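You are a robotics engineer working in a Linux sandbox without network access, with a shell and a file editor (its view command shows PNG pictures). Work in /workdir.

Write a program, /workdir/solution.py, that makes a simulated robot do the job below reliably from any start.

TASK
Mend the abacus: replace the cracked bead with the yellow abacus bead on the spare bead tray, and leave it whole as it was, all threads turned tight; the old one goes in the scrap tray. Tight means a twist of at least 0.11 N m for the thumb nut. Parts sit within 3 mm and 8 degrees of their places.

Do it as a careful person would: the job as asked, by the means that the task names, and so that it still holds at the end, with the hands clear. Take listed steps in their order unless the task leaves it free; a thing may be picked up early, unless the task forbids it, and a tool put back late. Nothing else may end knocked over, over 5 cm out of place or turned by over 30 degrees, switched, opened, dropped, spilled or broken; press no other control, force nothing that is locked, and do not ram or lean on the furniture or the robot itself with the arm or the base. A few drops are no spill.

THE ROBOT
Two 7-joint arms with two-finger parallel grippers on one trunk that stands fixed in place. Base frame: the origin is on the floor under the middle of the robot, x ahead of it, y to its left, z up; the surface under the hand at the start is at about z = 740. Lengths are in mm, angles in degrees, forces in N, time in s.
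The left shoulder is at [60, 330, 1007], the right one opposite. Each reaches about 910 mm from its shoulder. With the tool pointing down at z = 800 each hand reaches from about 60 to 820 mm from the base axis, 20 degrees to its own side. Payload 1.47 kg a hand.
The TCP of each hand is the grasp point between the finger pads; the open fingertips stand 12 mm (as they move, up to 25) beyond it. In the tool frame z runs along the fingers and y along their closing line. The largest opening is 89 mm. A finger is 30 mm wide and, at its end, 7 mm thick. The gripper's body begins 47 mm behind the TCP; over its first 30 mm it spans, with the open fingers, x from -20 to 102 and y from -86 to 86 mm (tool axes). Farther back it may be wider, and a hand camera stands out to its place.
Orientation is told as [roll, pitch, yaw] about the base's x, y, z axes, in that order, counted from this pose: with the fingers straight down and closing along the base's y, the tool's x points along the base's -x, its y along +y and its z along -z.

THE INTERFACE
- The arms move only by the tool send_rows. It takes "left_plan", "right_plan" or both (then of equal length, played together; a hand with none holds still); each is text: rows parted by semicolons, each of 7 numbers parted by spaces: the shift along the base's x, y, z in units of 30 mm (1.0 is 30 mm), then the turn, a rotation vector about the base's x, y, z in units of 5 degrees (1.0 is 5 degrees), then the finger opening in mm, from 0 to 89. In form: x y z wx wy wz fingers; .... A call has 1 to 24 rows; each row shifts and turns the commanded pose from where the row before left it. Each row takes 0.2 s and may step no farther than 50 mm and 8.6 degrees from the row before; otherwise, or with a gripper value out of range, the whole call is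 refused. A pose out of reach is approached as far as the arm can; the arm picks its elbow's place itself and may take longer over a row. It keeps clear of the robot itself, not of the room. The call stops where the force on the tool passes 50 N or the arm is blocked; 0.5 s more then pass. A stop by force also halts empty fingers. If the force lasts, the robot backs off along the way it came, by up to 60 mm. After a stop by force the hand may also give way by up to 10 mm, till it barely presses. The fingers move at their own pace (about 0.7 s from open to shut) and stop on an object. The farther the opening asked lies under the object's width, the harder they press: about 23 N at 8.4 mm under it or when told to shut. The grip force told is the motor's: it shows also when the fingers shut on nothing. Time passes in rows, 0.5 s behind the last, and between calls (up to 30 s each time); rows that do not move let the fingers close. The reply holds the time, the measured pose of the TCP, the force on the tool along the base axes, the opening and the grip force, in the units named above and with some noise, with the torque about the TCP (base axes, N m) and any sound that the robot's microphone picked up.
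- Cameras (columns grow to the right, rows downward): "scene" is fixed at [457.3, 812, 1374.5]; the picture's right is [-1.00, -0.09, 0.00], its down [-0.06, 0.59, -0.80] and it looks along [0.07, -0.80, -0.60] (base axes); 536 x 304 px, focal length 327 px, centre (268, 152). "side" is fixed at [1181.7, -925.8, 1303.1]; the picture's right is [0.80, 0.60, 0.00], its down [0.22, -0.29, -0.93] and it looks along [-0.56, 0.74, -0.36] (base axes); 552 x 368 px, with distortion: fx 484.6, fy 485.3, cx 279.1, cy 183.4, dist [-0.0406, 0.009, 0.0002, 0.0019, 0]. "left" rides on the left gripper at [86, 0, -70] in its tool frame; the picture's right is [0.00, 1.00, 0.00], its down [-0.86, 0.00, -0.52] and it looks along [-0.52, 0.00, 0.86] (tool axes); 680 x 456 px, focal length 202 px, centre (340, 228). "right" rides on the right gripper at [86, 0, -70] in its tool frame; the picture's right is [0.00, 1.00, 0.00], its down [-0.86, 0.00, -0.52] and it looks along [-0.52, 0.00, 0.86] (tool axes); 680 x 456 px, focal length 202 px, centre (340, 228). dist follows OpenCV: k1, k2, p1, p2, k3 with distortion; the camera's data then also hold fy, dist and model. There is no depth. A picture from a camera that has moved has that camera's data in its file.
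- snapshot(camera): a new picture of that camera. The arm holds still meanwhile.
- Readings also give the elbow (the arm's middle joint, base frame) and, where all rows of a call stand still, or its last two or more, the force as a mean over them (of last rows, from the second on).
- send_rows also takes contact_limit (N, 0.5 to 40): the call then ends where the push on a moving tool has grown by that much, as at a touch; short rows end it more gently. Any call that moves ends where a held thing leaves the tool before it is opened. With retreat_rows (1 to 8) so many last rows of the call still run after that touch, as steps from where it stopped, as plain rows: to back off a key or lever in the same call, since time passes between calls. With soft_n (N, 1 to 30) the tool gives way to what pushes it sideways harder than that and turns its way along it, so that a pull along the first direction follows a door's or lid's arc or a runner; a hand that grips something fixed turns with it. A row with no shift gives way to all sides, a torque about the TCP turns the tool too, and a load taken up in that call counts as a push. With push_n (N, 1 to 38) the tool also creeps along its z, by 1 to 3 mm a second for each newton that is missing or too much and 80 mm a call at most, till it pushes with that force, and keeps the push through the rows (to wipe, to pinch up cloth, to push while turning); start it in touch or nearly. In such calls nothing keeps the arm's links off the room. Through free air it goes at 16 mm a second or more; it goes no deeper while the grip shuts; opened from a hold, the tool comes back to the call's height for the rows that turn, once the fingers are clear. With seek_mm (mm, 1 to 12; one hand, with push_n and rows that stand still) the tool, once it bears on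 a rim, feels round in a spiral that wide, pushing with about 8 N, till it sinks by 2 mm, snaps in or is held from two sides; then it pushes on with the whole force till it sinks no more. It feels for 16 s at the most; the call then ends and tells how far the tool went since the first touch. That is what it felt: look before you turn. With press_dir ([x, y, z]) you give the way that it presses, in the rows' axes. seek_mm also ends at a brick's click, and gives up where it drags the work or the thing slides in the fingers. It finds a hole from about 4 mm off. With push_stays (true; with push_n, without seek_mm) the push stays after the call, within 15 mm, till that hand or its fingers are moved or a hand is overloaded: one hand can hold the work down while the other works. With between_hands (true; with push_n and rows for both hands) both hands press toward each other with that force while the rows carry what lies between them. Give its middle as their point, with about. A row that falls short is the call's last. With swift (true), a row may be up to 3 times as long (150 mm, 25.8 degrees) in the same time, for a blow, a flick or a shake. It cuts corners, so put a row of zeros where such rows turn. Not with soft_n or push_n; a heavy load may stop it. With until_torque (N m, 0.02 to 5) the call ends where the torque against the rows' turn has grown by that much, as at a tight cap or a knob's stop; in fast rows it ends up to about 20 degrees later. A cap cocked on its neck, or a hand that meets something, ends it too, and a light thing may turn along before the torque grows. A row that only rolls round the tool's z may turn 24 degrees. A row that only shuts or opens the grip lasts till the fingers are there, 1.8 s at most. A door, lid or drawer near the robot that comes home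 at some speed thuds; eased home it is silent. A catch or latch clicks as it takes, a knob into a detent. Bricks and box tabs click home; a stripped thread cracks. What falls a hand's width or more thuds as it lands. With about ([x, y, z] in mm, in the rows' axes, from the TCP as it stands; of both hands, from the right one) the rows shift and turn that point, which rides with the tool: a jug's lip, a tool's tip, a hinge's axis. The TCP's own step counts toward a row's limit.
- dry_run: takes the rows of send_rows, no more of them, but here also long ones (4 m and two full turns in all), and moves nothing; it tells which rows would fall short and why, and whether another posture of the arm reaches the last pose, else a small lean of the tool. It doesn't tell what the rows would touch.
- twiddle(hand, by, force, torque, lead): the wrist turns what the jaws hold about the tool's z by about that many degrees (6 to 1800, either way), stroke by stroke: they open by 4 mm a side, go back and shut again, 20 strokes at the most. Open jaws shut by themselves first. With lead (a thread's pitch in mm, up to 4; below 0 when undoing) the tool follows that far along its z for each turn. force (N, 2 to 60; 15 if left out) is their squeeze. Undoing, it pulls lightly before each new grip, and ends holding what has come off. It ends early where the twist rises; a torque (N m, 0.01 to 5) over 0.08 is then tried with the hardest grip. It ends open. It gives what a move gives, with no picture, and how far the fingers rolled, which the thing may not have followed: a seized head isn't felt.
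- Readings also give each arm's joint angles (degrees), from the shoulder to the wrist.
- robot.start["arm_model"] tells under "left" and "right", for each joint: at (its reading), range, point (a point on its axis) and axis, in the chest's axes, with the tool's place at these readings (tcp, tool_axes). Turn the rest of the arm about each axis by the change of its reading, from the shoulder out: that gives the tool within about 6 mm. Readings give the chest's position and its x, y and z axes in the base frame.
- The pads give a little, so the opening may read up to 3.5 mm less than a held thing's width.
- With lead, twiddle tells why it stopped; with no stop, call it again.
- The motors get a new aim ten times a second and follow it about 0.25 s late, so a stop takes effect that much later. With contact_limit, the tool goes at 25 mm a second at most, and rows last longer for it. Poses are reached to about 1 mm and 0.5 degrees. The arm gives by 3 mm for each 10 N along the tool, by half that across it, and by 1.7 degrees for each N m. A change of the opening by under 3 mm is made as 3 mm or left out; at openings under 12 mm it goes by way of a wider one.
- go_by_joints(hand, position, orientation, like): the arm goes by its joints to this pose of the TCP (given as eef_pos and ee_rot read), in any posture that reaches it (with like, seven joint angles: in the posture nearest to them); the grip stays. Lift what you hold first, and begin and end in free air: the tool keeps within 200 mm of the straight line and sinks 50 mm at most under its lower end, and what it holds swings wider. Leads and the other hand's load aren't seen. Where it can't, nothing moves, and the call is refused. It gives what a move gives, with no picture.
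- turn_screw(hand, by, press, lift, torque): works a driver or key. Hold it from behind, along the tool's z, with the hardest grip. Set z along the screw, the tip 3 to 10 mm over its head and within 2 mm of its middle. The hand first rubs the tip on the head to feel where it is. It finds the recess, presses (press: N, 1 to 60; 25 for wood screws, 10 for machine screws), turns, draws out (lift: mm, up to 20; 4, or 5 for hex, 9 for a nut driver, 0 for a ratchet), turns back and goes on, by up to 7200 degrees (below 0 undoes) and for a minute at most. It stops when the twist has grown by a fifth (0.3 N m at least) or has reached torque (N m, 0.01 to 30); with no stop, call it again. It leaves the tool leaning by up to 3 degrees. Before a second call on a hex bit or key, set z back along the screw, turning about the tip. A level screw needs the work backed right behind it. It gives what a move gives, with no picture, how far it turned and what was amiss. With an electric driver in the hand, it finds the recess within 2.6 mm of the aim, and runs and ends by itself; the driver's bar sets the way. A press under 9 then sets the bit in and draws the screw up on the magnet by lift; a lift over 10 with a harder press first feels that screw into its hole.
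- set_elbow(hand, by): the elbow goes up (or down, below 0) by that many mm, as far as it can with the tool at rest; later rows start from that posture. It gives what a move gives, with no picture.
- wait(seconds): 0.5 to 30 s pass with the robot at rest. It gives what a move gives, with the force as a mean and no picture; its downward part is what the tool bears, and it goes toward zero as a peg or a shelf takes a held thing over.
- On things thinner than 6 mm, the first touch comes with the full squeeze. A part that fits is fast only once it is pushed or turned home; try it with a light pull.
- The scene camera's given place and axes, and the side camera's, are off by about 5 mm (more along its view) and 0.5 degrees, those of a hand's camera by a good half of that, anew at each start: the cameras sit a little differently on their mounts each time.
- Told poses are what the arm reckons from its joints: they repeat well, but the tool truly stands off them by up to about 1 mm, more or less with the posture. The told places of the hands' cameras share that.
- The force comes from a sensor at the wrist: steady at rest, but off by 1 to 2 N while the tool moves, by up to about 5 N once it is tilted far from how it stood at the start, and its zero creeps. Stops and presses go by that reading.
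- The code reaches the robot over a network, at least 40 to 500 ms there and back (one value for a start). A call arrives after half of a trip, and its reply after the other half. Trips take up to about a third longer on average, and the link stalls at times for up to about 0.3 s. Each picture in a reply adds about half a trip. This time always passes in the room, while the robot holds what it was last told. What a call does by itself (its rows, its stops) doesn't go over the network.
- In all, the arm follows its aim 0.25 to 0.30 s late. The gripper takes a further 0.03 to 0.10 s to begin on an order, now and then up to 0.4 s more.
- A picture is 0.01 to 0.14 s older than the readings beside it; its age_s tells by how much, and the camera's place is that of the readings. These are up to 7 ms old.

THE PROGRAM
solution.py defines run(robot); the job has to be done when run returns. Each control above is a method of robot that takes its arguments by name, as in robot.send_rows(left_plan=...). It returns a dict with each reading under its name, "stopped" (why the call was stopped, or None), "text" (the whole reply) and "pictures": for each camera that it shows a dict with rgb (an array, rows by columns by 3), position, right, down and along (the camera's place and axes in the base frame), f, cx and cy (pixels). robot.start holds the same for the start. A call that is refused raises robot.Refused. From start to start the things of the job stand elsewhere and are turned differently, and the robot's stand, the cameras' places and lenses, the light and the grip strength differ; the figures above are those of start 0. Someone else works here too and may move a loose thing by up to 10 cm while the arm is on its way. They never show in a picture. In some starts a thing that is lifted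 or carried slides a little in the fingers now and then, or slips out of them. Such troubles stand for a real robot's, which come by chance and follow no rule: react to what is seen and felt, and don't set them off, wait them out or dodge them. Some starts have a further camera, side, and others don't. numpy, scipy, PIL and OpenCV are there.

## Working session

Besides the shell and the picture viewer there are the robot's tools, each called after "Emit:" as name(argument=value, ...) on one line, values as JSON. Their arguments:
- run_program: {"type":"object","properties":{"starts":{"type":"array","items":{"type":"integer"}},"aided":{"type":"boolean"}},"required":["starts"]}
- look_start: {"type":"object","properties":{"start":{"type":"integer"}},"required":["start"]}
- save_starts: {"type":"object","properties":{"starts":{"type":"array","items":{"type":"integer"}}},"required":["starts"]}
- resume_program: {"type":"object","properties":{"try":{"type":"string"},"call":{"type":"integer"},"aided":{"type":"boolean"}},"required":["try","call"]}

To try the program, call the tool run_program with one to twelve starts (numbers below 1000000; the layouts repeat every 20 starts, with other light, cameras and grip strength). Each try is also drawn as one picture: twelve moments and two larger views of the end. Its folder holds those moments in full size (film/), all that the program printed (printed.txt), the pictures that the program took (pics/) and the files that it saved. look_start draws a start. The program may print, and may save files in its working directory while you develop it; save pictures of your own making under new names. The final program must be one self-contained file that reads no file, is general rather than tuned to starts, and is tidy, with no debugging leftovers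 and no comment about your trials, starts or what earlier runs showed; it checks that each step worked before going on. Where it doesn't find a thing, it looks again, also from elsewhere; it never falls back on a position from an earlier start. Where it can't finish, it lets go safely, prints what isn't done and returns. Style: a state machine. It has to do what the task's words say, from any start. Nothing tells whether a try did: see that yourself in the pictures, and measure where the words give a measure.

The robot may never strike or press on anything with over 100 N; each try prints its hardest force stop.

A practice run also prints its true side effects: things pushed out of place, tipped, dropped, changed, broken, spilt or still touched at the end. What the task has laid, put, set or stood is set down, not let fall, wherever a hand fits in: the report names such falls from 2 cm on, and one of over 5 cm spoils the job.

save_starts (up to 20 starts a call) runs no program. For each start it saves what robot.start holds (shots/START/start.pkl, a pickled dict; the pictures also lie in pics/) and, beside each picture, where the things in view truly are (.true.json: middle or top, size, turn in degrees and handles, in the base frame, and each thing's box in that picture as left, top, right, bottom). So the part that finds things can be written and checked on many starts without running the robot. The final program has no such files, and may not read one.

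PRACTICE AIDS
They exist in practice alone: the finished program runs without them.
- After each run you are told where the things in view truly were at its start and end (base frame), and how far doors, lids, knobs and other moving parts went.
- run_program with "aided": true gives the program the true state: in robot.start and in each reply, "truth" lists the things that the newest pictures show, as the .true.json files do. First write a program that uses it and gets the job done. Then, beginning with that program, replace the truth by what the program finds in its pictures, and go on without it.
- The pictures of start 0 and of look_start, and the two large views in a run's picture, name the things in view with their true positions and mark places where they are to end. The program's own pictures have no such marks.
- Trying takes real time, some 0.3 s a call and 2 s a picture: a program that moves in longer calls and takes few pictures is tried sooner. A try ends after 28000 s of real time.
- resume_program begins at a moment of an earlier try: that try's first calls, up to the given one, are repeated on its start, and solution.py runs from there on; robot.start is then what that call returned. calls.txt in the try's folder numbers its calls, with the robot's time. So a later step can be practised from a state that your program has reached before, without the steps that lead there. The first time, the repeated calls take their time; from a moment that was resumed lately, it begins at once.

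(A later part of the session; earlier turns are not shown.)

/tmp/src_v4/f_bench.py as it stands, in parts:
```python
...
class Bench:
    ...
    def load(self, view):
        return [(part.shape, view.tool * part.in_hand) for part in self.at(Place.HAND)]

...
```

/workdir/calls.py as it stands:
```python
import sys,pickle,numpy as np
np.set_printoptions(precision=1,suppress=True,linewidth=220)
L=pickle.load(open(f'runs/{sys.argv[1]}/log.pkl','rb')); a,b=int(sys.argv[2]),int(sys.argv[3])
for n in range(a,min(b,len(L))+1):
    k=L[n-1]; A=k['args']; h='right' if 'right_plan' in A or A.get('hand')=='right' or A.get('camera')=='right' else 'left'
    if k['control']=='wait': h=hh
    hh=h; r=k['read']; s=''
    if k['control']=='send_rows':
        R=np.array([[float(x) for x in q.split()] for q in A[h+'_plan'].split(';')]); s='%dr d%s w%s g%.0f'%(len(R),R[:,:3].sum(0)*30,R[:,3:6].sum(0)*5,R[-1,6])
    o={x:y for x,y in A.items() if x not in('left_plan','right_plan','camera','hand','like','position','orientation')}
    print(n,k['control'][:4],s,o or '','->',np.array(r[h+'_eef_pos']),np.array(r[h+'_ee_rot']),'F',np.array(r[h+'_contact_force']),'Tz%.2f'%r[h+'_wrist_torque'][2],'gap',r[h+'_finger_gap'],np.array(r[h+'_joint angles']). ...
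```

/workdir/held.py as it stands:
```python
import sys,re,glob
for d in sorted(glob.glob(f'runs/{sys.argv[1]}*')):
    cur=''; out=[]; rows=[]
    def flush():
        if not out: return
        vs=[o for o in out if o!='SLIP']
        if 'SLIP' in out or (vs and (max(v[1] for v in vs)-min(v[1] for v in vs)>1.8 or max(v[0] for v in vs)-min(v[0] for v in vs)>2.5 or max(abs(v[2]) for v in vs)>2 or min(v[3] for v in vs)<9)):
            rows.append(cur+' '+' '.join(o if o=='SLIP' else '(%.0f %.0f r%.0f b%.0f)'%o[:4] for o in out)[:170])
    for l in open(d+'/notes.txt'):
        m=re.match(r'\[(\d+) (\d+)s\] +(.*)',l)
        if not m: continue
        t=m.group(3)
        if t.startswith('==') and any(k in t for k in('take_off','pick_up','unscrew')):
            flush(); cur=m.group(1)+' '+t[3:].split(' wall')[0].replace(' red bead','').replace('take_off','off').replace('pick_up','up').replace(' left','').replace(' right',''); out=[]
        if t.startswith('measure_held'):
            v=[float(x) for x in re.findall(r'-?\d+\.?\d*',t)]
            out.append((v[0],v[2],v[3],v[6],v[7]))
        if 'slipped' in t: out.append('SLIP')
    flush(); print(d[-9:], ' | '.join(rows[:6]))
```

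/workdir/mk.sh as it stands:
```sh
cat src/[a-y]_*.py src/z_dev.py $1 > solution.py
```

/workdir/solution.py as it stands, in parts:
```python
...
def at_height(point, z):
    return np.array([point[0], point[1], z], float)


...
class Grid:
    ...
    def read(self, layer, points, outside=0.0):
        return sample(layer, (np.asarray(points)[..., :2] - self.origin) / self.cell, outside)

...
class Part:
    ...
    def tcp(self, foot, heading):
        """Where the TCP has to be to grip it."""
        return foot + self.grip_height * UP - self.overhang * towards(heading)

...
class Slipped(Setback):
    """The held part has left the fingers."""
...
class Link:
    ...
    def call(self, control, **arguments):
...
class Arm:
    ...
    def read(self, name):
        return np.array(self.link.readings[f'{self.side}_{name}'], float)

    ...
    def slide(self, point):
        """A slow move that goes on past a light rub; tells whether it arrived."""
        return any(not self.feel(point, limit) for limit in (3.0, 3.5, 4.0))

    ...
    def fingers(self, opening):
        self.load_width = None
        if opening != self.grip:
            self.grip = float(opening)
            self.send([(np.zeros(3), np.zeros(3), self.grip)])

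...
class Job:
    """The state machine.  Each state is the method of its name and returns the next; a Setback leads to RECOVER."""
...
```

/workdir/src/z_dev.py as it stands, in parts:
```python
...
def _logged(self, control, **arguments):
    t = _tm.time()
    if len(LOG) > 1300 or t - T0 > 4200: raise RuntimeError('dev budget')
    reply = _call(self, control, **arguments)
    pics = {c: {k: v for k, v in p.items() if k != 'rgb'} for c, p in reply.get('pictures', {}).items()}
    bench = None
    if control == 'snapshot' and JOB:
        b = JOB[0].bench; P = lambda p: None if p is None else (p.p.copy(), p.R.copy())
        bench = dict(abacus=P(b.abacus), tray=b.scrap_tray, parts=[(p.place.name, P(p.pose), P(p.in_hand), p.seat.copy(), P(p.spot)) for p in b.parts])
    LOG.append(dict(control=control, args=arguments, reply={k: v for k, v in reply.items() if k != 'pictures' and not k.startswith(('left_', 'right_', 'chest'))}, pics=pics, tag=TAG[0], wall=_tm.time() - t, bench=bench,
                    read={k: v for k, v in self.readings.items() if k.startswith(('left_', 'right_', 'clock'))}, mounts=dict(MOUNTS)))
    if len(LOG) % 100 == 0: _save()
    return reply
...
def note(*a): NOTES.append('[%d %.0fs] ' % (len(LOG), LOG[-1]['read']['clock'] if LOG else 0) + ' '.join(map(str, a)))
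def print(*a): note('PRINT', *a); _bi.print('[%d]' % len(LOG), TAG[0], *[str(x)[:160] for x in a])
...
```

Emit:
run_program(starts=[80,83,86,88,96,97])

```text
start 80: the program ran to its end; ended at 712 s after 490 calls; force stops 0; side effects: none; picture: runs/018_start80/film.png
truly, at the start (base frame, mm): abacus base middle [633.0, -12.0, 830.0], turned -112.0 degrees; blue abacus bead middle [652.0, 34.0, 773.0], turned -112.0 degrees; blue abacus bead middle [652.0, 34.0, 791.0], turned -112.0 degrees; blue abacus bead middle [652.0, 34.0, 809.0], turned -112.0 degrees; blue abacus bead middle [652.0, 34.0, 827.0], turned -112.0 degrees; yellow abacus bead middle [633.0, -12.0, 773.0], turned -112.0 degrees; yellow abacus bead middle [633.0, -12.0, 791.0], turned -112.0 degrees; yellow abacus bead middle [633.0, -12.0, 809.0], turned -112.0 degrees; yellow abacus bead middle [624.0, 404.0, 753.0], turned -104.0 degrees; green abacus bead middle [614.0, -58.0, 773.0], turned -112.0 degrees; green abacus bead middle [614.0, -58.0, 791.0], turned -112.0 degrees; green abacus bead middle [614.0, -58.0, 809.0], turned -112.0 degrees; green abacus bead middle [614.0, -58.0, 827.0], turned -112.0 degrees; abacus beam middle [633.0, -12.0, 860.0], turned -112.0 degrees; red abacus bead middle [652.0, 34.0, 875.0], turned -112.0 degrees; red abacus bead middle [633.0, -12.0, 875.0], turned -112.0 degrees
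truly, at the end (base frame, mm): abacus base middle [630.0, -12.0, 830.0], turned -114.0 degrees; blue abacus bead middle [650.0, 34.0, 773.0], turned -114.0 degrees; blue abacus bead middle [650.0, 34.0, 791.0], turned -114.0 degrees; blue abacus bead middle [650.0, 34.0, 809.0], turned -114.0 degrees; blue abacus bead middle [651.0, 35.0, 827.0], turned -113.0 degrees; yellow abacus bead middle [630.0, -12.0, 773.0], turned -114.0 degrees; yellow abacus bead middle [630.0, -12.0, 791.0], turned -114.0 degrees; yellow abacus bead middle [630.0, -12.0, 809.0], turned -114.0 degrees; yellow abacus bead middle [631.0, -12.0, 827.0], turned -129.0 degrees; green abacus bead middle [610.0, -58.0, 773.0], turned -114.0 degrees; green abacus bead middle [610.0, -58.0, 791.0], turned -114.0 degrees; green abacus bead middle [610.0, -58.0, 809.0], turned -114.0 degrees; green abacus bead middle [610.0, -58.0, 827.0], turned -114.0 degrees; abacus beam middle [630.0, -12.0, 860.0], turned -114.0 degrees; red abacus bead middle [650.0, 34.0, 875.0], turned -114.0 degrees; red abacus bead middle [630.0, -12.0, 875.0], turned -114.0 degrees
[490] check:thumb nut The abacus is mended: the spare bead is on, the nut is tight and the cracked bead is in the scrap tray.
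calls 490 clock 711.5 wall 2671

start 83: the program ran to its end; ended at 793 s after 530 calls; force stops 0; side effects: none; picture: runs/018_start83/film.png
truly, at the start (base frame, mm): abacus base middle [720.0, 97.0, 830.0], turned -93.0 degrees; blue abacus bead middle [722.0, 147.0, 773.0], turned -93.0 degrees; blue abacus bead middle [722.0, 147.0, 791.0], turned -93.0 degrees; blue abacus bead middle [722.0, 147.0, 809.0], turned -93.0 degrees; blue abacus bead middle [722.0, 147.0, 827.0], turned -93.0 degrees; yellow abacus bead middle [720.0, 97.0, 773.0], turned -93.0 degrees; yellow abacus bead middle [720.0, 97.0, 791.0], turned -93.0 degrees; yellow abacus bead middle [720.0, 97.0, 809.0], turned -93.0 degrees; yellow abacus bead middle [593.0, 382.0, 753.0], turned -66.0 degrees; green abacus bead middle [717.0, 48.0, 773.0], turned -93.0 degrees; green abacus bead middle [717.0, 48.0, 791.0], turned -93.0 degrees; green abacus bead middle [717.0, 48.0, 809.0], turned -93.0 degrees; green abacus bead middle [717.0, 48.0, 827.0], turned -93.0 degrees; abacus beam middle [720.0, 97.0, 860.0], turned -93.0 degrees; red abacus bead middle [722.0, 147.0, 875.0], turned -93.0 degrees; red abacus bead middle [720.0, 97.0, 875.0], turned -93.0 degrees
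truly, at the end (base frame, mm): abacus base middle [722.0, 101.0, 830.0], turned -94.0 degrees; blue abacus bead middle [725.0, 150.0, 773.0], turned -94.0 degrees; blue abacus bead middle [725.0, 150.0, 791.0], turned -94.0 degrees; blue abacus bead middle [725.0, 150.0, 809.0], turned -94.0 degrees; blue abacus bead middle [725.0, 151.0, 827.0], turned -95.0 degrees; yellow abacus bead middle [722.0, 100.0, 773.0], turned -94.0 degrees; yellow abacus bead middle [722.0, 100.0, 791.0], turned -94.0 degrees; yellow abacus bead middle [722.0, 100.0, 809.0], turned -94.0 degrees; yellow abacus bead middle [722.0, 101.0, 827.0], turned -74.0 degrees; green abacus bead middle [719.0, 51.0, 773.0], turned -94.0 degrees; green abacus bead middle [719.0, 51.0, 791.0], turned -94.0 degrees; green abacus bead middle [719.0, 51.0, 809.0], turned -94.0 degrees; green abacus bead middle [719.0, 50.0, 827.0], turned -94.0 degrees; abacus beam middle [722.0, 101.0, 860.0], turned -94.0 degrees; red abacus bead middle [725.0, 151.0, 875.0], turned -93.0 degrees; red abacus bead middle [722.0, 101.0, 875.0], turned -94.0 degrees
[530] check:thumb nut The abacus is mended: the spare bead is on, the nut is tight and the cracked bead is in the scrap tray.
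calls 530 clock 793.0 wall 3167

start 86: the program ran to its end; ended at 774 s after 511 calls; force stops 0; side effects: none; picture: runs/018_start86/film.png
truly, at the start (base frame, mm): abacus base middle [647.0, 189.0, 830.0], turned -110.0 degrees; blue abacus bead middle [664.0, 236.0, 773.0], turned -110.0 degrees; blue abacus bead middle [664.0, 236.0, 791.0], turned -110.0 degrees; blue abacus bead middle [664.0, 236.0, 809.0], turned -110.0 degrees; blue abacus bead middle [664.0, 236.0, 827.0], turned -110.0 degrees; yellow abacus bead middle [647.0, 189.0, 773.0], turned -110.0 degrees; yellow abacus bead middle [647.0, 189.0, 791.0], turned -110.0 degrees; yellow abacus bead middle [647.0, 189.0, 809.0], turned -110.0 degrees; yellow abacus bead middle [624.0, 431.0, 753.0], turned -111.0 degrees; green abacus bead middle [630.0, 142.0, 773.0], turned -110.0 degrees; green abacus bead middle [630.0, 142.0, 791.0], turned -110.0 degrees; green abacus bead middle [630.0, 142.0, 809.0], turned -110.0 degrees; green abacus bead middle [630.0, 142.0, 827.0], turned -110.0 degrees; abacus beam middle [647.0, 189.0, 860.0], turned -110.0 degrees; red abacus bead middle [664.0, 236.0, 875.0], turned -110.0 degrees; red abacus bead middle [647.0, 189.0, 875.0], turned -110.0 degrees
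truly, at the end (base frame, mm): abacus base middle [647.0, 189.0, 830.0], turned -110.0 degrees; blue abacus bead middle [664.0, 236.0, 773.0], turned -110.0 degrees; blue abacus bead middle [664.0, 236.0, 791.0], turned -110.0 degrees; blue abacus bead middle [664.0, 236.0, 809.0], turned -110.0 degrees; blue abacus bead middle [664.0, 235.0, 827.0], turned -112.0 degrees; yellow abacus bead middle [647.0, 189.0, 773.0], turned -110.0 degrees; yellow abacus bead middle [647.0, 189.0, 791.0], turned -110.0 degrees; yellow abacus bead middle [647.0, 189.0, 809.0], turned -110.0 degrees; yellow abacus bead middle [647.0, 189.0, 827.0], turned -147.0 degrees; green abacus bead middle [630.0, 142.0, 773.0], turned -110.0 degrees; green abacus bead middle [630.0, 142.0, 791.0], turned -110.0 degrees; green abacus bead middle [630.0, 142.0, 809.0], turned -110.0 degrees; green abacus bead middle [630.0, 141.0, 827.0], turned -110.0 degrees; abacus beam middle [647.0, 189.0, 860.0], turned -110.0 degrees; red abacus bead middle [664.0, 236.0, 875.0], turned -110.0 degrees; red abacus bead middle [647.0, 189.0, 875.0], turned -110.0 degrees
[511] check:thumb nut The abacus is mended: the spare bead is on, the nut is tight and the cracked bead is in the scrap tray.
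calls 511 clock 773.8 wall 2947

start 88: the program ran to its end; ended at 790 s after 501 calls; force stops 0; side effects: none; picture: runs/018_start88/film.png
truly, at the start (base frame, mm): abacus base middle [573.0, 40.0, 830.0], turned -118.0 degrees; blue abacus bead middle [596.0, 84.0, 773.0], turned -118.0 degrees; blue abacus bead middle [596.0, 84.0, 791.0], turned -118.0 degrees; blue abacus bead middle [596.0, 84.0, 809.0], turned -118.0 degrees; blue abacus bead middle [596.0, 84.0, 827.0], turned -118.0 degrees; yellow abacus bead middle [573.0, 40.0, 773.0], turned -118.0 degrees; yellow abacus bead middle [573.0, 40.0, 791.0], turned -118.0 degrees; yellow abacus bead middle [573.0, 40.0, 809.0], turned -118.0 degrees; yellow abacus bead middle [576.0, 379.0, 753.0], turned -63.0 degrees; green abacus bead middle [549.0, -4.0, 773.0], turned -118.0 degrees; green abacus bead middle [549.0, -4.0, 791.0], turned -118.0 degrees; green abacus bead middle [549.0, -4.0, 809.0], turned -118.0 degrees; green abacus bead middle [549.0, -4.0, 827.0], turned -118.0 degrees; abacus beam middle [573.0, 40.0, 860.0], turned -118.0 degrees; red abacus bead middle [596.0, 84.0, 875.0], turned -118.0 degrees; red abacus bead middle [573.0, 40.0, 875.0], turned -118.0 degrees
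truly, at the end (base frame, mm): abacus base middle [572.0, 41.0, 830.0], turned -118.0 degrees; blue abacus bead middle [596.0, 85.0, 773.0], turned -118.0 degrees; blue abacus bead middle [596.0, 85.0, 791.0], turned -118.0 degrees; blue abacus bead middle [596.0, 85.0, 809.0], turned -118.0 degrees; blue abacus bead middle [596.0, 85.0, 827.0], turned -118.0 degrees; yellow abacus bead middle [572.0, 41.0, 773.0], turned -118.0 degrees; yellow abacus bead middle [572.0, 41.0, 791.0], turned -118.0 degrees; yellow abacus bead middle [572.0, 41.0, 809.0], turned -118.0 degrees; yellow abacus bead middle [572.0, 41.0, 827.0], turned -92.0 degrees; green abacus bead middle [548.0, -3.0, 773.0], turned -118.0 degrees; green abacus bead middle [548.0, -3.0, 791.0], turned -118.0 degrees; green abacus bead middle [548.0, -3.0, 809.0], turned -118.0 degrees; green abacus bead middle [548.0, -3.0, 827.0], turned -118.0 degrees; abacus beam middle [572.0, 40.0, 860.0], turned -118.0 degrees; red abacus bead middle [596.0, 85.0, 875.0], turned -118.0 degrees; red abacus bead middle [572.0, 41.0, 875.0], turned -118.0 degrees
[501] check:thumb nut The abacus is mended: the spare bead is on, the nut is tight and the cracked bead is in the scrap tray.
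calls 501 clock 790.4 wall 2944

start 96: the program ran to its end; ended at 689 s after 502 calls; force stops 0; side effects: none; picture: runs/018_start96/film.png
truly, at the start (base frame, mm): abacus base middle [438.0, -2.0, 830.0], turned -69.0 degrees; blue abacus bead middle [420.0, 45.0, 773.0], turned -69.0 degrees; blue abacus bead middle [420.0, 45.0, 791.0], turned -69.0 degrees; blue abacus bead middle [420.0, 45.0, 809.0], turned -69.0 degrees; blue abacus bead middle [420.0, 45.0, 827.0], turned -69.0 degrees; yellow abacus bead middle [438.0, -2.0, 773.0], turned -69.0 degrees; yellow abacus bead middle [438.0, -2.0, 791.0], turned -69.0 degrees; yellow abacus bead middle [438.0, -2.0, 809.0], turned -69.0 degrees; yellow abacus bead middle [461.0, 339.0, 753.0], turned -105.0 degrees; green abacus bead middle [456.0, -48.0, 773.0], turned -69.0 degrees; green abacus bead middle [456.0, -48.0, 791.0], turned -69.0 degrees; green abacus bead middle [456.0, -48.0, 809.0], turned -69.0 degrees; green abacus bead middle [456.0, -48.0, 827.0], turned -69.0 degrees; abacus beam middle [438.0, -2.0, 860.0], turned -69.0 degrees; red abacus bead middle [420.0, 45.0, 875.0], turned -69.0 degrees; red abacus bead middle [438.0, -2.0, 875.0], turned -69.0 degrees
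truly, at the end (base frame, mm): abacus base middle [435.0, -2.0, 830.0], turned -68.0 degrees; blue abacus bead middle [417.0, 44.0, 773.0], turned -68.0 degrees; blue abacus bead middle [417.0, 44.0, 791.0], turned -68.0 degrees; blue abacus bead middle [417.0, 44.0, 809.0], turned -68.0 degrees; blue abacus bead middle [417.0, 44.0, 827.0], turned -68.0 degrees; yellow abacus bead middle [435.0, -2.0, 773.0], turned -68.0 degrees; yellow abacus bead middle [435.0, -2.0, 791.0], turned -68.0 degrees; yellow abacus bead middle [435.0, -2.0, 809.0], turned -68.0 degrees; yellow abacus bead middle [435.0, -3.0, 827.0], turned -85.0 degrees; green abacus bead middle [454.0, -49.0, 773.0], turned -68.0 degrees; green abacus bead middle [454.0, -49.0, 791.0], turned -68.0 degrees; green abacus bead middle [454.0, -49.0, 809.0], turned -68.0 degrees; green abacus bead middle [454.0, -49.0, 827.0], turned -68.0 degrees; abacus beam middle [435.0, -2.0, 860.0], turned -68.0 degrees; red abacus bead middle [417.0, 44.0, 875.0], turned -68.0 degrees; red abacus bead middle [435.0, -2.0, 875.0], turned -68.0 degrees
[502] check:thumb nut The abacus is mended: the spare bead is on, the nut is tight and the cracked bead is in the scrap tray.
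calls 502 clock 688.8 wall 2671

start 97: the program ran to its end; ended at 963 s after 511 calls; force stops 0; side effects: none; picture: runs/018_start97/film.png
truly, at the start (base frame, mm): abacus base middle [495.0, -50.0, 830.0], turned -119.0 degrees; blue abacus bead middle [519.0, -6.0, 773.0], turned -119.0 degrees; blue abacus bead middle [519.0, -6.0, 791.0], turned -119.0 degrees; blue abacus bead middle [519.0, -6.0, 809.0], turned -119.0 degrees; blue abacus bead middle [519.0, -6.0, 827.0], turned -119.0 degrees; yellow abacus bead middle [495.0, -50.0, 773.0], turned -119.0 degrees; yellow abacus bead middle [495.0, -50.0, 791.0], turned -119.0 degrees; yellow abacus bead middle [495.0, -50.0, 809.0], turned -119.0 degrees; yellow abacus bead middle [523.0, 265.0, 753.0], turned -97.0 degrees; green abacus bead middle [470.0, -93.0, 773.0], turned -119.0 degrees; green abacus bead middle [470.0, -93.0, 791.0], turned -119.0 degrees; green abacus bead middle [470.0, -93.0, 809.0], turned -119.0 degrees; green abacus bead middle [470.0, -93.0, 827.0], turned -119.0 degrees; abacus beam middle [495.0, -50.0, 860.0], turned -119.0 degrees; red abacus bead middle [519.0, -6.0, 875.0], turned -119.0 degrees; red abacus bead middle [495.0, -50.0, 875.0], turned -119.0 degrees
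truly, at the end (base frame, mm): abacus base middle [494.0, -49.0, 830.0], turned -120.0 degrees; blue abacus bead middle [519.0, -6.0, 773.0], turned -120.0 degrees; blue abacus bead middle [519.0, -6.0, 791.0], turned -120.0 degrees; blue abacus bead middle [519.0, -6.0, 809.0], turned -120.0 degrees; blue abacus bead middle [519.0, -5.0, 827.0], turned -120.0 degrees; yellow abacus bead middle [494.0, -49.0, 773.0], turned -120.0 degrees; yellow abacus bead middle [494.0, -49.0, 791.0], turned -120.0 degrees; yellow abacus bead middle [494.0, -49.0, 809.0], turned -120.0 degrees; yellow abacus bead middle [494.0, -50.0, 827.0], turned -127.0 degrees; green abacus bead middle [469.0, -93.0, 773.0], turned -120.0 degrees; green abacus bead middle [469.0, -93.0, 791.0], turned -120.0 degrees; green abacus bead middle [469.0, -93.0, 809.0], turned -120.0 degrees; green abacus bead middle [469.0, -93.0, 827.0], turned -119.0 degrees; abacus beam middle [494.0, -49.0, 860.0], turned -120.0 degrees; red abacus bead middle [519.0, -5.0, 875.0], turned -120.0 degrees; red abacus bead middle [494.0, -49.0, 875.0], turned -119.0 degrees
[511] check:thumb nut The abacus is mended: the spare bead is on, the nut is tight and the cracked bead is in the scrap tray.
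calls 511 clock 962.4 wall 3498
```

```bash
cd /workdir; cp -r src /tmp/src_v4; python3 held.py 018; for d in runs/018*; do echo $d eases $(grep -c EASE $d/notes.txt) squares $(grep -c SQUARE $d/notes.txt) lifts $(grep LIFTS $d/notes.txt | awk '{printf "%s ", substr($5,1,1)}') twist $(grep ' roll -2 ' $d/notes.txt | awk '{printf "%s ", $NF}') $(grep height_over_seat $d/notes.txt | tail -1 | cut -d'(' -f2); done; python3 - <<'E'
import cv2,glob,numpy as np
ims=[]
for d in sorted(glob.glob('runs/018*')):
    f=sorted(glob.glob(d+'/film/*.png'))[-1]; i=cv2.imread(f); ims.append(cv2.putText(cv2.resize(i,(640,400)),d[-7:]+f[-12:],(5,20),0,0.6,(0,255,255),2))
cv2.imwrite('v/a.png',np.vstack([np.hstack(ims[:3]),np.hstack(ims[3:])]))
E
```

```text
8_start80 155 off:third (-1 19 r-0 b19) (-1 15 r-0 b22) | 291 up:third (0 15 r-0 b22) (0 13 r-0 b25) (-0 13 r-0 b25)
8_start83 304 up:third (0 17 r-0 b21) (0 16 r0 b22) (0 13 r0 b25) | 421 up:thumb nut (1 25 r-0 b25) (1 23 r-0 b27) (1 23 r-0 b27)
8_start86 133 off:second (-0 19 r0 b18) (0 12 r0 b25) | 412 up:thumb nut (-1 26 r0 b24) (-1 28 r0 b22) (-1 28 r0 b22)
8_start88 180 off:beam (-1 25 r-0 b12) (-0 28 r0 b9) | 382 up:top rail (0 26 r-0 b12) (0 25 r-1 b13) (1 28 r0 b9)
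8_start96 
8_start97 
runs/018_start80 eases 0 squares 2 lifts F F F F T F twist 0.12 0.21 'thumb nut', -0.5)
runs/018_start83 eases 2 squares 2 lifts F F F F T F twist 0.13 0.13 0.16 0.14 0.20 0.25 0.31 'thumb nut', 0.0)
runs/018_start86 eases 3 squares 2 lifts F F F F T F twist 0.03 0.02 0.03 0.03 0.15 0.18 0.21 0.23 0.24 0.26 'thumb nut', 0.0)
runs/018_start88 eases 3 squares 2 lifts F F F F T F twist 0.14 0.10 -0.02 0.20 0.01 0.28 'thumb nut', 0.5)
runs/018_start96 eases 2 squares 4 lifts F F F F T F twist 0.13 0.15 0.14 0.19 0.23 0.27 'thumb nut', 0.5)
runs/018_start97 eases 6 squares 3 lifts F F F F T F twist 0.12 0.16 0.21 0.16 0.24 0.27 'thumb nut', 0.0)
```

View /workdir/v/a.png

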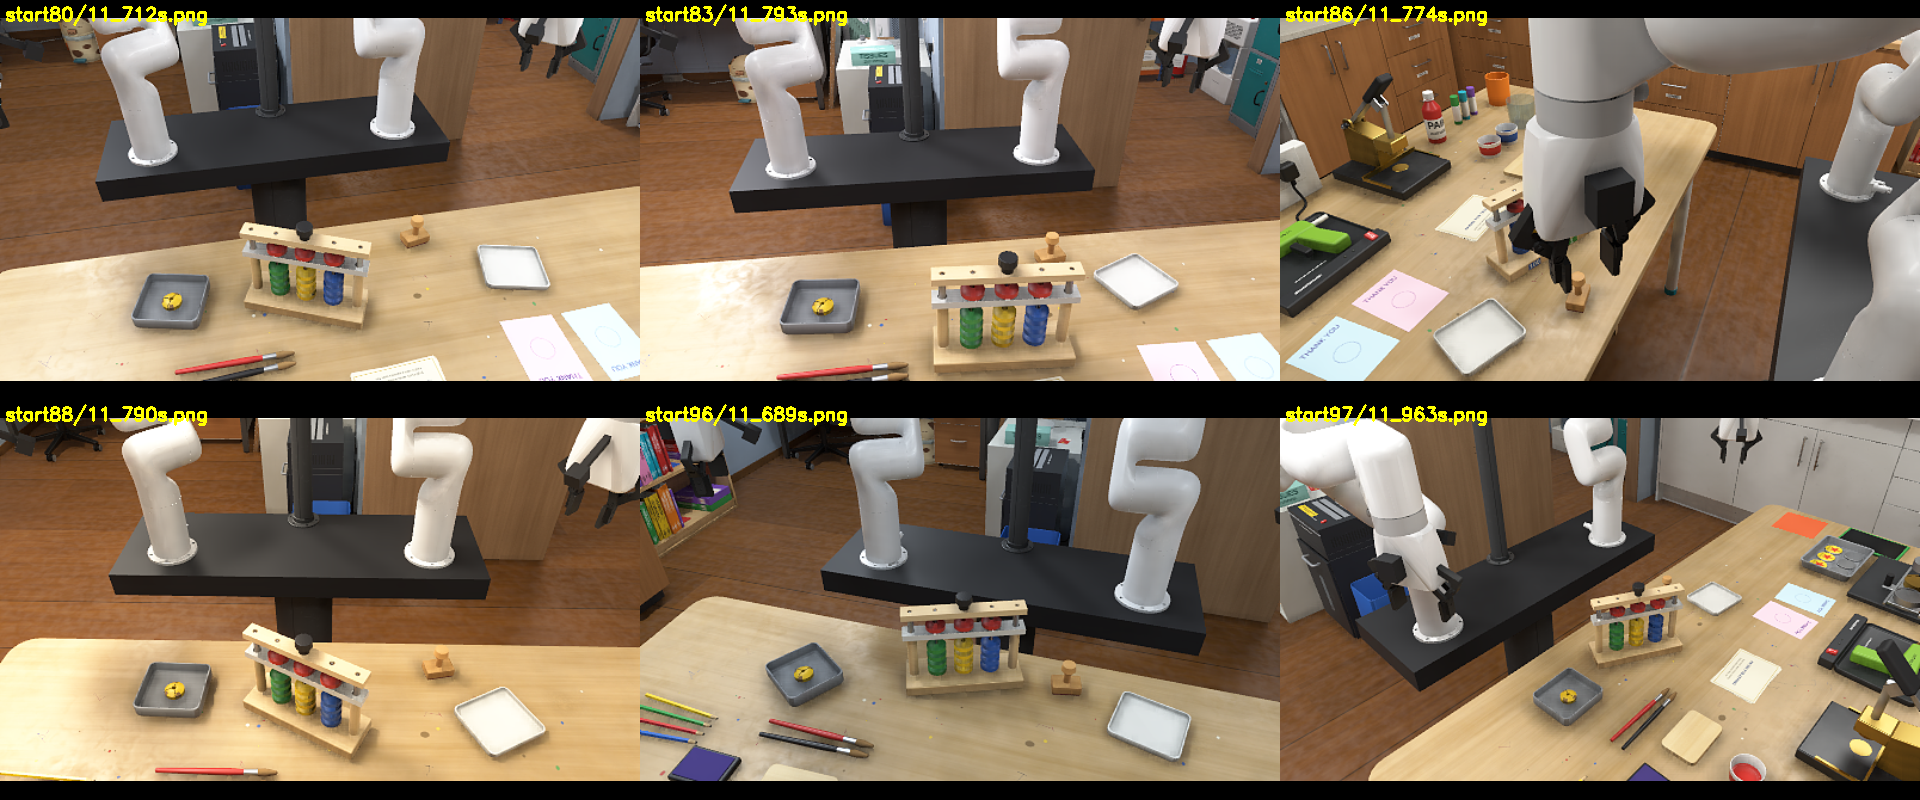

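```bash
cd /workdir; cat > t23.py <<'E'
import pickle,glob,re,numpy as np,subprocess
from collections import Counter
S=Counter()
for d in sorted(glob.glob('runs/0*_*')):
    try: L=pickle.load(open(d+'/log.pkl','rb'))
    except Exception: continue
    for n,k in enumerate(L):
        if not isinstance(k,dict) or 'reply' not in k: break
        t=k['reply'].get('text','') or ''
        for m in re.findall(r'[^\n]*(?:sound|heard|thud|crack|click)[^\n]*',t):
            S[(d[5:],k.get('tag'),n+1,m[:90])]+=1
        st=k['reply'].get('stopped') or ''
        if 'left the' in st or 'held' in st: S[(d[5:],k.get('tag'),n+1,st[:110])]+=1
for k in S: print(k)
E
python3 t23.py | tail -30; grep -l slipped runs/*/notes.txt; for r in 015_start78 012_start41 012_start58; do n=$(grep -m1 slipped runs/$r/notes.txt | sed 's/^\[\([0-9]*\) .*/\1/'); python3 calls.py $r $((n-3)) $n | cut -c1-230; done
```

```text
('011_start40', 'take_off:cracked bead', 223, 'stopped in row 13 (left hand): the held thing left the tool; the commanded pose is now the measured one')
('011_start42', 'park:third red bead', 172, 'heard: thud')
('011_start42', 'park:third red bead', 172, 'stopped in row 7 (left hand): the held thing left the tool; the commanded pose is now the measured one')
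('011_start42', 'recover:third red bead', 173, 'heard: thud')
('011_start53', 'take_off:beam', 215, 'stopped in row 12 (right hand): the held thing left the tool; the commanded pose is now the measured one')
('012_start41', 'pick_up:top rail', 382, 'stopped in row 3 (left hand): the held thing left the tool; the commanded pose is now the measured one')
('012_start58', 'take_off:cracked bead', 213, 'stopped in row 11 (left hand): the held thing left the tool; the commanded pose is now the measured one')
('015_start78', 'pick_up:top rail', 384, 'stopped in row 3 (left hand): the held thing left the tool; the commanded pose is now the measured one')
runs/011_start40/notes.txt
runs/011_start42/notes.txt
runs/011_start53/notes.txt
runs/012_start41/notes.txt
runs/012_start58/notes.txt
runs/015_start78/notes.txt
381 send 1r d[0.  0.  2.2] w[0. 0. 0.] g46  -> [527.5   6.7 765.5] [ -0.1  -0.1 135.2] F [ 0.1 -0.1 -0.1] Tz-0.02 gap 46.0  
382 snap   -> [527.5   6.7 765.5] [ -0.1  -0.1 135.2] F [ 0.1 -0.1 -0.1] Tz-0.02 gap 46.0  
383 send 1r d[0. 0. 0.] w[0. 0. 0.] g0  -> [527.6   6.7 765.5] [ -0.1   0.  135.2] F [ 0.2 -0.3  0. ] Tz-0.01 gap 28.1  
384 send 3r d[ 0.  0. 35.] w[0. 0. 0.] g0  -> [528.    6.9 801.6] [ -0.1   0.  135.2] F [-0.1 -0.2 -0.1] Tz-0.02 gap 0.0  stopped in row 3 (left hand): the held thing left the tool; the commanded pose is now the measured one
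379 send 1r d[0.  0.  2.2] w[0. 0. 0.] g46  -> [682.3 173.5 765.7] [  0.2   0.  105.3] F [-0.2 -0.7  1. ] Tz0.00 gap 45.9  
380 snap   -> [682.3 173.5 765.7] [  0.2   0.  105.3] F [-0.2 -0.7  1. ] Tz0.00 gap 45.9  
381 send 1r d[0. 0. 0.] w[0. 0. 0.] g0  -> [682.3 173.4 765.6] [  0.2   0.  105.3] F [-0.2 -0.8  0.9] Tz0.00 gap 27.9  
382 send 3r d[ 0.  0. 35.] w[0. 0. 0.] g0  -> [682.3 174.1 801.1] [  0.    0.  105.2] F [-0.3 -0.6  0.9] Tz-0.01 gap 0.0  stopped in row 3 (left hand): the held thing left the tool; the commanded pose is now the measured one
210 send 10r d[  0.2  -0.1 -42.9] w[0. 0. 0.] g42 {'contact_limit': 3.0} -> [ 436.1 -136.6  848. ] [   0.    35.1 -145.4] F [0.  0.3 2.3] Tz0.03 gap 41.1  
211 snap   -> [ 436.1 -136.6  848. ] [   0.    35.1 -145.4] F [0.  0.3 2.3] Tz0.03 gap 41.1  
212 send 1r d[0. 0. 0.] w[0. 0. 0.] g0  -> [ 436.  -136.8  847.7] [   0.1   35.1 -145.4] F [ 0.6 -0.5  2. ] Tz0.04 gap 36.1  
213 send 24r d[  0.    0.  107.5] w[0. 0. 0.] g0 {'contact_limit': 3.0} -> [ 436.  -136.3  889.8] [   0.1   35.  -145.4] F [ 0.8 -2.  -1.9] Tz0.02 gap 5.9  stopped in row 11 (left hand): the held thing left the tool; the commanded
```

```bash
cd /workdir; cat > x1.py <<'E'
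_hold = Job.hold; _done = set(); _rs = np.random.RandomState(int(_tm.time() * 1000) % 100000)
def _drop(self, part, pose, tcp):
    _hold(self, part, pose, tcp); arm = self.arm; key = (TAG[0].split(':')[0], part.name)
    if key not in _done and key not in [('take_off', n) for n in ('first red bead', 'third red bead', 'beam', 'cracked bead')] + [('pick_up', 'first red bead')]:
        _done.add(key); h = _rs.uniform(28, 40)
        arm.slide(at_height(arm.aim.p, tcp[2] + h)); arm.fingers(part.width + 5); self.link.call('wait', seconds=1); note('DROP', key, h)
        raise Slipped('practice drop')
Job.hold = _drop
E
sed -i 's/t - T0 > 4200/t - T0 > 6000/' src/z_dev.py; sh mk.sh x1.py; python3 -c "import ast;ast.parse(open('solution.py').read())"
```

```text
(no output)
```

Emit:
run_program(starts=[1,4,5,9])

```text
start 1: the program ran to its end; ended at 1032 s after 533 calls; force stops 0; side effects: abacus beam on the floor; picture: runs/019_start1/film.png
truly, at the start (base frame, mm): abacus base middle [586.0, 15.0, 830.0], turned -63.0 degrees; blue abacus bead middle [563.0, 59.0, 773.0], turned -63.0 degrees; blue abacus bead middle [563.0, 59.0, 791.0], turned -63.0 degrees; blue abacus bead middle [563.0, 59.0, 809.0], turned -63.0 degrees; blue abacus bead middle [563.0, 59.0, 827.0], turned -63.0 degrees; yellow abacus bead middle [586.0, 15.0, 773.0], turned -63.0 degrees; yellow abacus bead middle [586.0, 15.0, 791.0], turned -63.0 degrees; yellow abacus bead middle [586.0, 15.0, 809.0], turned -63.0 degrees; yellow abacus bead middle [644.0, 393.0, 753.0], turned -80.0 degrees; green abacus bead middle [609.0, -30.0, 773.0], turned -63.0 degrees; green abacus bead middle [609.0, -30.0, 791.0], turned -63.0 degrees; green abacus bead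 middle [609.0, -30.0, 809.0], turned -63.0 degrees; green abacus bead middle [609.0, -30.0, 827.0], turned -63.0 degrees; abacus beam middle [586.0, 15.0, 860.0], turned -63.0 degrees; red abacus bead middle [563.0, 59.0, 875.0], turned -63.0 degrees; red abacus bead middle [586.0, 15.0, 875.0], turned -63.0 degrees
truly, at the end (base frame, mm): abacus base middle [585.0, 13.0, 830.0], turned -62.0 degrees; blue abacus bead middle [561.0, 57.0, 773.0], turned -62.0 degrees; blue abacus bead middle [561.0, 57.0, 791.0], turned -62.0 degrees; blue abacus bead middle [561.0, 57.0, 809.0], turned -62.0 degrees; blue abacus bead middle [561.0, 57.0, 827.0], turned -62.0 degrees; yellow abacus bead middle [585.0, 13.0, 773.0], turned -62.0 degrees; yellow abacus bead middle [585.0, 13.0, 791.0], turned -62.0 degrees; yellow abacus bead middle [585.0, 13.0, 809.0], turned -62.0 degrees; yellow abacus bead middle [644.0, 393.0, 753.0], turned -80.0 degrees; green abacus bead middle [609.0, -31.0, 773.0], turned -62.0 degrees; green abacus bead middle [609.0, -31.0, 791.0], turned -62.0 degrees; green abacus bead middle [609.0, -31.0, 809.0], turned -62.0 degrees; green abacus bead middle [609.0, -31.0, 827.0], turned -62.0 degrees; abacus beam middle [326.0, -182.0, 6.0], turned 127.0 degrees; red abacus bead middle [702.0, 104.0, 761.0], turned -74.0 degrees; red abacus bead middle [689.0, 149.0, 761.0], turned -75.0 degrees
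[76] unscrew:thumb nut unscrew: practice drop
[106] take_off:top rail take_off: practice drop
[168] take_off:second red bead take_off: practice drop
[215] perch:third red bead perch: something is in the way of the third red bead
[225] perch:third red bead perch: something is in the way of the third red bead
[252] park:beam park: the part slipped out of the fingers
[310] locate:beam locate: the beam is not to be seen
[348] locate:beam locate: the beam is not to be seen
[385] locate:beam locate: the beam is not to be seen
[422] locate:beam locate: the beam is not to be seen
[459] locate:beam locate: the beam is not to be seen
[496] locate:beam locate: the beam is not to be seen
[531] locate:beam locate: the beam is not to be seen
[533] recover: Not done: the thumb nut is not in its place; the top rail is not in its place; the first red bead is not in its place; the second red bead is not in its place; the third 
calls 533 clock 1031.9 wall 1781

start 4: the program ran to its end; ended at 986 s after 642 calls; force stops 0; side effects: none; picture: runs/019_start4/film.png
truly, at the start (base frame, mm): abacus base middle [548.0, 178.0, 830.0], turned -107.0 degrees; blue abacus bead middle [563.0, 226.0, 773.0], turned -107.0 degrees; blue abacus bead middle [563.0, 226.0, 791.0], turned -107.0 degrees; blue abacus bead middle [563.0, 226.0, 809.0], turned -107.0 degrees; blue abacus bead middle [563.0, 226.0, 827.0], turned -107.0 degrees; yellow abacus bead middle [548.0, 178.0, 773.0], turned -107.0 degrees; yellow abacus bead middle [548.0, 178.0, 791.0], turned -107.0 degrees; yellow abacus bead middle [548.0, 178.0, 809.0], turned -107.0 degrees; yellow abacus bead middle [491.0, 375.0, 753.0], turned -90.0 degrees; green abacus bead middle [534.0, 130.0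, 773.0], turned -107.0 degrees; green abacus bead middle [534.0, 130.0, 791.0], turned -107.0 degrees; green abacus bead middle [534.0, 130.0, 809.0], turned -107.0 degrees; green abacus bead middle [534.0, 130.0, 827.0], turned -107.0 degrees; abacus beam middle [548.0, 178.0, 860.0], turned -107.0 degrees; red abacus bead middle [563.0, 226.0, 875.0], turned -107.0 degrees; red abacus bead middle [548.0, 178.0, 875.0], turned -107.0 degrees
truly, at the end (base frame, mm): abacus base middle [537.0, 191.0, 830.0], turned 2.0 degrees; blue abacus bead middle [487.0, 189.0, 773.0], turned 2.0 degrees; blue abacus bead middle [487.0, 189.0, 791.0], turned 2.0 degrees; blue abacus bead middle [487.0, 189.0, 809.0], turned 2.0 degrees; blue abacus bead middle [486.0, 189.0, 827.0], turned 2.0 degrees; yellow abacus bead middle [537.0, 191.0, 773.0], turned 2.0 degrees; yellow abacus bead middle [537.0, 191.0, 791.0], turned 2.0 degrees; yellow abacus bead middle [537.0, 191.0, 809.0], turned 2.0 degrees; yellow abacus bead middle [537.0, 191.0, 827.0], turned -161.0 degrees; green abacus bead middle [587.0, 192.0, 773.0], turned 1.0 degrees; green abacus bead middle [587.0, 192.0, 791.0], turned 1.0 degrees; green abacus bead middle [587.0, 192.0, 809.0], turned 1.0 degrees; green abacus bead middle [587.0, 192.0, 827.0], turned 1.0 degrees; abacus beam middle [537.0, 191.0, 860.0], turned 2.0 degrees; red abacus bead middle [560.0, -49.0, 761.0], turned -15.0 degrees; red abacus bead middle [514.0, -37.0, 761.0], turned -15.0 degrees
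[75] unscrew:thumb nut unscrew: practice drop
[108] take_off:top rail take_off: the abacus has moved
[127] take_off:top rail take_off: practice drop
[189] take_off:second red bead take_off: practice drop
[304] pick_up:spare bead pick_up: practice drop
[364] pick_up:beam pick_up: practice drop
[415] pick_up:third red bead pick_up: practice drop
[465] locate:third red bead locate: the third red bead is not to be seen
[495] locate:third red bead locate: the third red bead is not to be seen
[524] locate:third red bead locate: the third red bead is not to be seen
[555] locate:third red bead locate: the third red bead is not to be seen
[580] locate:third red bead locate: the third red bead is not to be seen
[611] locate:third red bead locate: the third red bead is not to be seen
[640] locate:third red bead locate: the third red bead is not to be seen
[642] recover: Not done: the thumb nut is not in its place; the top rail is not in its place; the first red bead is not in its place; the second red bead is not in its place; the third 
calls 642 clock 986.4 wall 1770

start 5: the program ran to its end; ended at 377 s after 217 calls; force stops 0; side effects: none; picture: runs/019_start5/film.png
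truly, at the start (base frame, mm): abacus base middle [647.0, 54.0, 830.0], turned -124.0 degrees; blue abacus bead middle [674.0, 96.0, 773.0], turned -124.0 degrees; blue abacus bead middle [674.0, 96.0, 791.0], turned -124.0 degrees; blue abacus bead middle [674.0, 96.0, 809.0], turned -124.0 degrees; blue abacus bead middle [674.0, 96.0, 827.0], turned -124.0 degrees; yellow abacus bead middle [647.0, 54.0, 773.0], turned -124.0 degrees; yellow abacus bead middle [647.0, 54.0, 791.0], turned -124.0 degrees; yellow abacus bead middle [647.0, 54.0, 809.0], turned -124.0 degrees; yellow abacus bead middle [691.0, 388.0, 753.0], turned -120.0 degrees; green abacus bead middle [619.0, 13.0, 773.0], turned -124.0 degrees; green abacus bead middle [619.0, 13.0, 791.0], turned -124.0 degrees; green abacus bead middle [619.0, 13.0, 809.0], turned -124.0 degrees; green abacus bead middle [619.0, 13.0, 827.0], turned -124.0 degrees; abacus beam middle [647.0, 54.0, 860.0], turned -124.0 degrees; red abacus bead middle [674.0, 96.0, 875.0], turned -124.0 degrees; red abacus bead middle [647.0, 54.0, 875.0], turned -124.0 degrees
truly, at the end (base frame, mm): abacus base middle [641.0, 61.0, 830.0], turned -5.0 degrees; blue abacus bead middle [591.0, 66.0, 773.0], turned -7.0 degrees; blue abacus bead middle [591.0, 66.0, 791.0], turned -7.0 degrees; blue abacus bead middle [591.0, 66.0, 809.0], turned -7.0 degrees; blue abacus bead middle [591.0, 66.0, 827.0], turned -7.0 degrees; yellow abacus bead middle [641.0, 61.0, 773.0], turned -6.0 degrees; yellow abacus bead middle [641.0, 61.0, 791.0], turned -6.0 degrees; yellow abacus bead middle [641.0, 61.0, 809.0], turned -6.0 degrees; yellow abacus bead middle [691.0, 388.0, 753.0], turned -120.0 degrees; green abacus bead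 middle [691.0, 56.0, 773.0], turned -6.0 degrees; green abacus bead middle [691.0, 56.0, 791.0], turned -6.0 degrees; green abacus bead middle [691.0, 56.0, 809.0], turned -6.0 degrees; green abacus bead middle [691.0, 56.0, 827.0], turned -6.0 degrees; abacus beam middle [641.0, 61.0, 860.0], turned -5.0 degrees; red abacus bead middle [698.0, 556.0, 761.0], turned 29.0 degrees; red abacus bead middle [657.0, 533.0, 761.0], turned 31.0 degrees
[76] unscrew:thumb nut unscrew: practice drop
[110] take_off:top rail take_off: the abacus has moved
[129] take_off:top rail take_off: practice drop
[190] take_off:second red bead take_off: practice drop
[216] take_off:third red bead take_off: neither arm reaches there
[217] take_off:third red bead take_off: neither arm reaches there
[217] take_off:third red bead take_off: neither arm reaches there
[217] take_off:third red bead take_off: neither arm reaches there
[217] take_off:third red bead take_off: neither arm reaches there
[217] take_off:third red bead take_off: neither arm reaches there
[217] take_off:third red bead take_off: neither arm reaches there
[217] recover: Not done: the thumb nut is not in its place; the top rail is not in its place; the first red bead is not in its place; the second red bead is not in its place; the cracke
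calls 217 clock 376.5 wall 958

start 9: the program ran to its end; ended at 1151 s after 653 calls; force stops 0; side effects: none; picture: runs/019_start9/film.png
truly, at the start (base frame, mm): abacus base middle [543.0, 162.0, 830.0], turned -77.0 degrees; blue abacus bead middle [532.0, 211.0, 773.0], turned -77.0 degrees; blue abacus bead middle [532.0, 211.0, 791.0], turned -77.0 degrees; blue abacus bead middle [532.0, 211.0, 809.0], turned -77.0 degrees; blue abacus bead middle [532.0, 211.0, 827.0], turned -77.0 degrees; yellow abacus bead middle [543.0, 162.0, 773.0], turned -77.0 degrees; yellow abacus bead middle [543.0, 162.0, 791.0], turned -77.0 degrees; yellow abacus bead middle [543.0, 162.0, 809.0], turned -77.0 degrees; yellow abacus bead middle [522.0, 423.0, 753.0], turned -52.0 degrees; green abacus bead middle [554.0, 113.0, 773.0], turned -77.0 degrees; green abacus bead middle [554.0, 113.0, 791.0], turned -77.0 degrees; green abacus bead middle [554.0, 113.0, 809.0], turned -77.0 degrees; green abacus bead middle [554.0, 113.0, 827.0], turned -77.0 degrees; abacus beam middle [543.0, 162.0, 860.0], turned -77.0 degrees; red abacus bead middle [532.0, 211.0, 875.0], turned -77.0 degrees; red abacus bead middle [543.0, 162.0, 875.0], turned -77.0 degrees
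truly, at the end (base frame, mm): abacus base middle [546.0, 192.0, 830.0], turned 2.0 degrees; blue abacus bead middle [496.0, 191.0, 773.0], turned 1.0 degrees; blue abacus bead middle [496.0, 191.0, 791.0], turned 1.0 degrees; blue abacus bead middle [496.0, 191.0, 809.0], turned 1.0 degrees; blue abacus bead middle [496.0, 191.0, 827.0], turned 1.0 degrees; yellow abacus bead middle [546.0, 193.0, 773.0], turned 3.0 degrees; yellow abacus bead middle [546.0, 193.0, 791.0], turned 3.0 degrees; yellow abacus bead middle [546.0, 193.0, 809.0], turned 3.0 degrees; yellow abacus bead middle [546.0, 193.0, 827.0], turned -167.0 degrees; green abacus bead middle [596.0, 195.0, 773.0], turned 2.0 degrees; green abacus bead middle [596.0, 195.0, 791.0], turned 2.0 degrees; green abacus bead middle [596.0, 195.0, 809.0], turned 2.0 degrees; green abacus bead middle [596.0, 195.0, 827.0], turned 1.0 degrees; abacus beam middle [546.0, 192.0, 860.0], turned 2.0 degrees; red abacus bead middle [573.0, 56.0, 761.0], turned -1.0 degrees; red abacus bead middle [526.0, 54.0, 761.0], turned 1.0 degrees
[77] unscrew:thumb nut unscrew: practice drop
[91] unscrew:thumb nut unscrew: the part slipped out of the fingers
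[97] unscrew:thumb nut unscrew: the abacus has moved
[139] take_off:top rail take_off: practice drop
[203] take_off:second red bead take_off: practice drop
[321] pick_up:spare bead pick_up: practice drop
[377] pick_up:beam pick_up: practice drop
[428] pick_up:third red bead pick_up: practice drop
[478] locate:third red bead locate: the third red bead is not to be seen
[508] locate:third red bead locate: the third red bead is not to be seen
[537] locate:third red bead locate: the third red bead is not to be seen
[568] locate:third red bead locate: the third red bead is not to be seen
[593] locate:third red bead locate: the third red bead is not to be seen
[622] locate:third red bead locate: the third red bead is not to be seen
[651] locate:third red bead locate: the third red bead is not to be seen
[653] recover: Not done: the thumb nut is not in its place; the top rail is not in its place; the first red bead is not in its place; the second red bead is not in its place; the third 
calls 653 clock 1150.7 wall 1959
```

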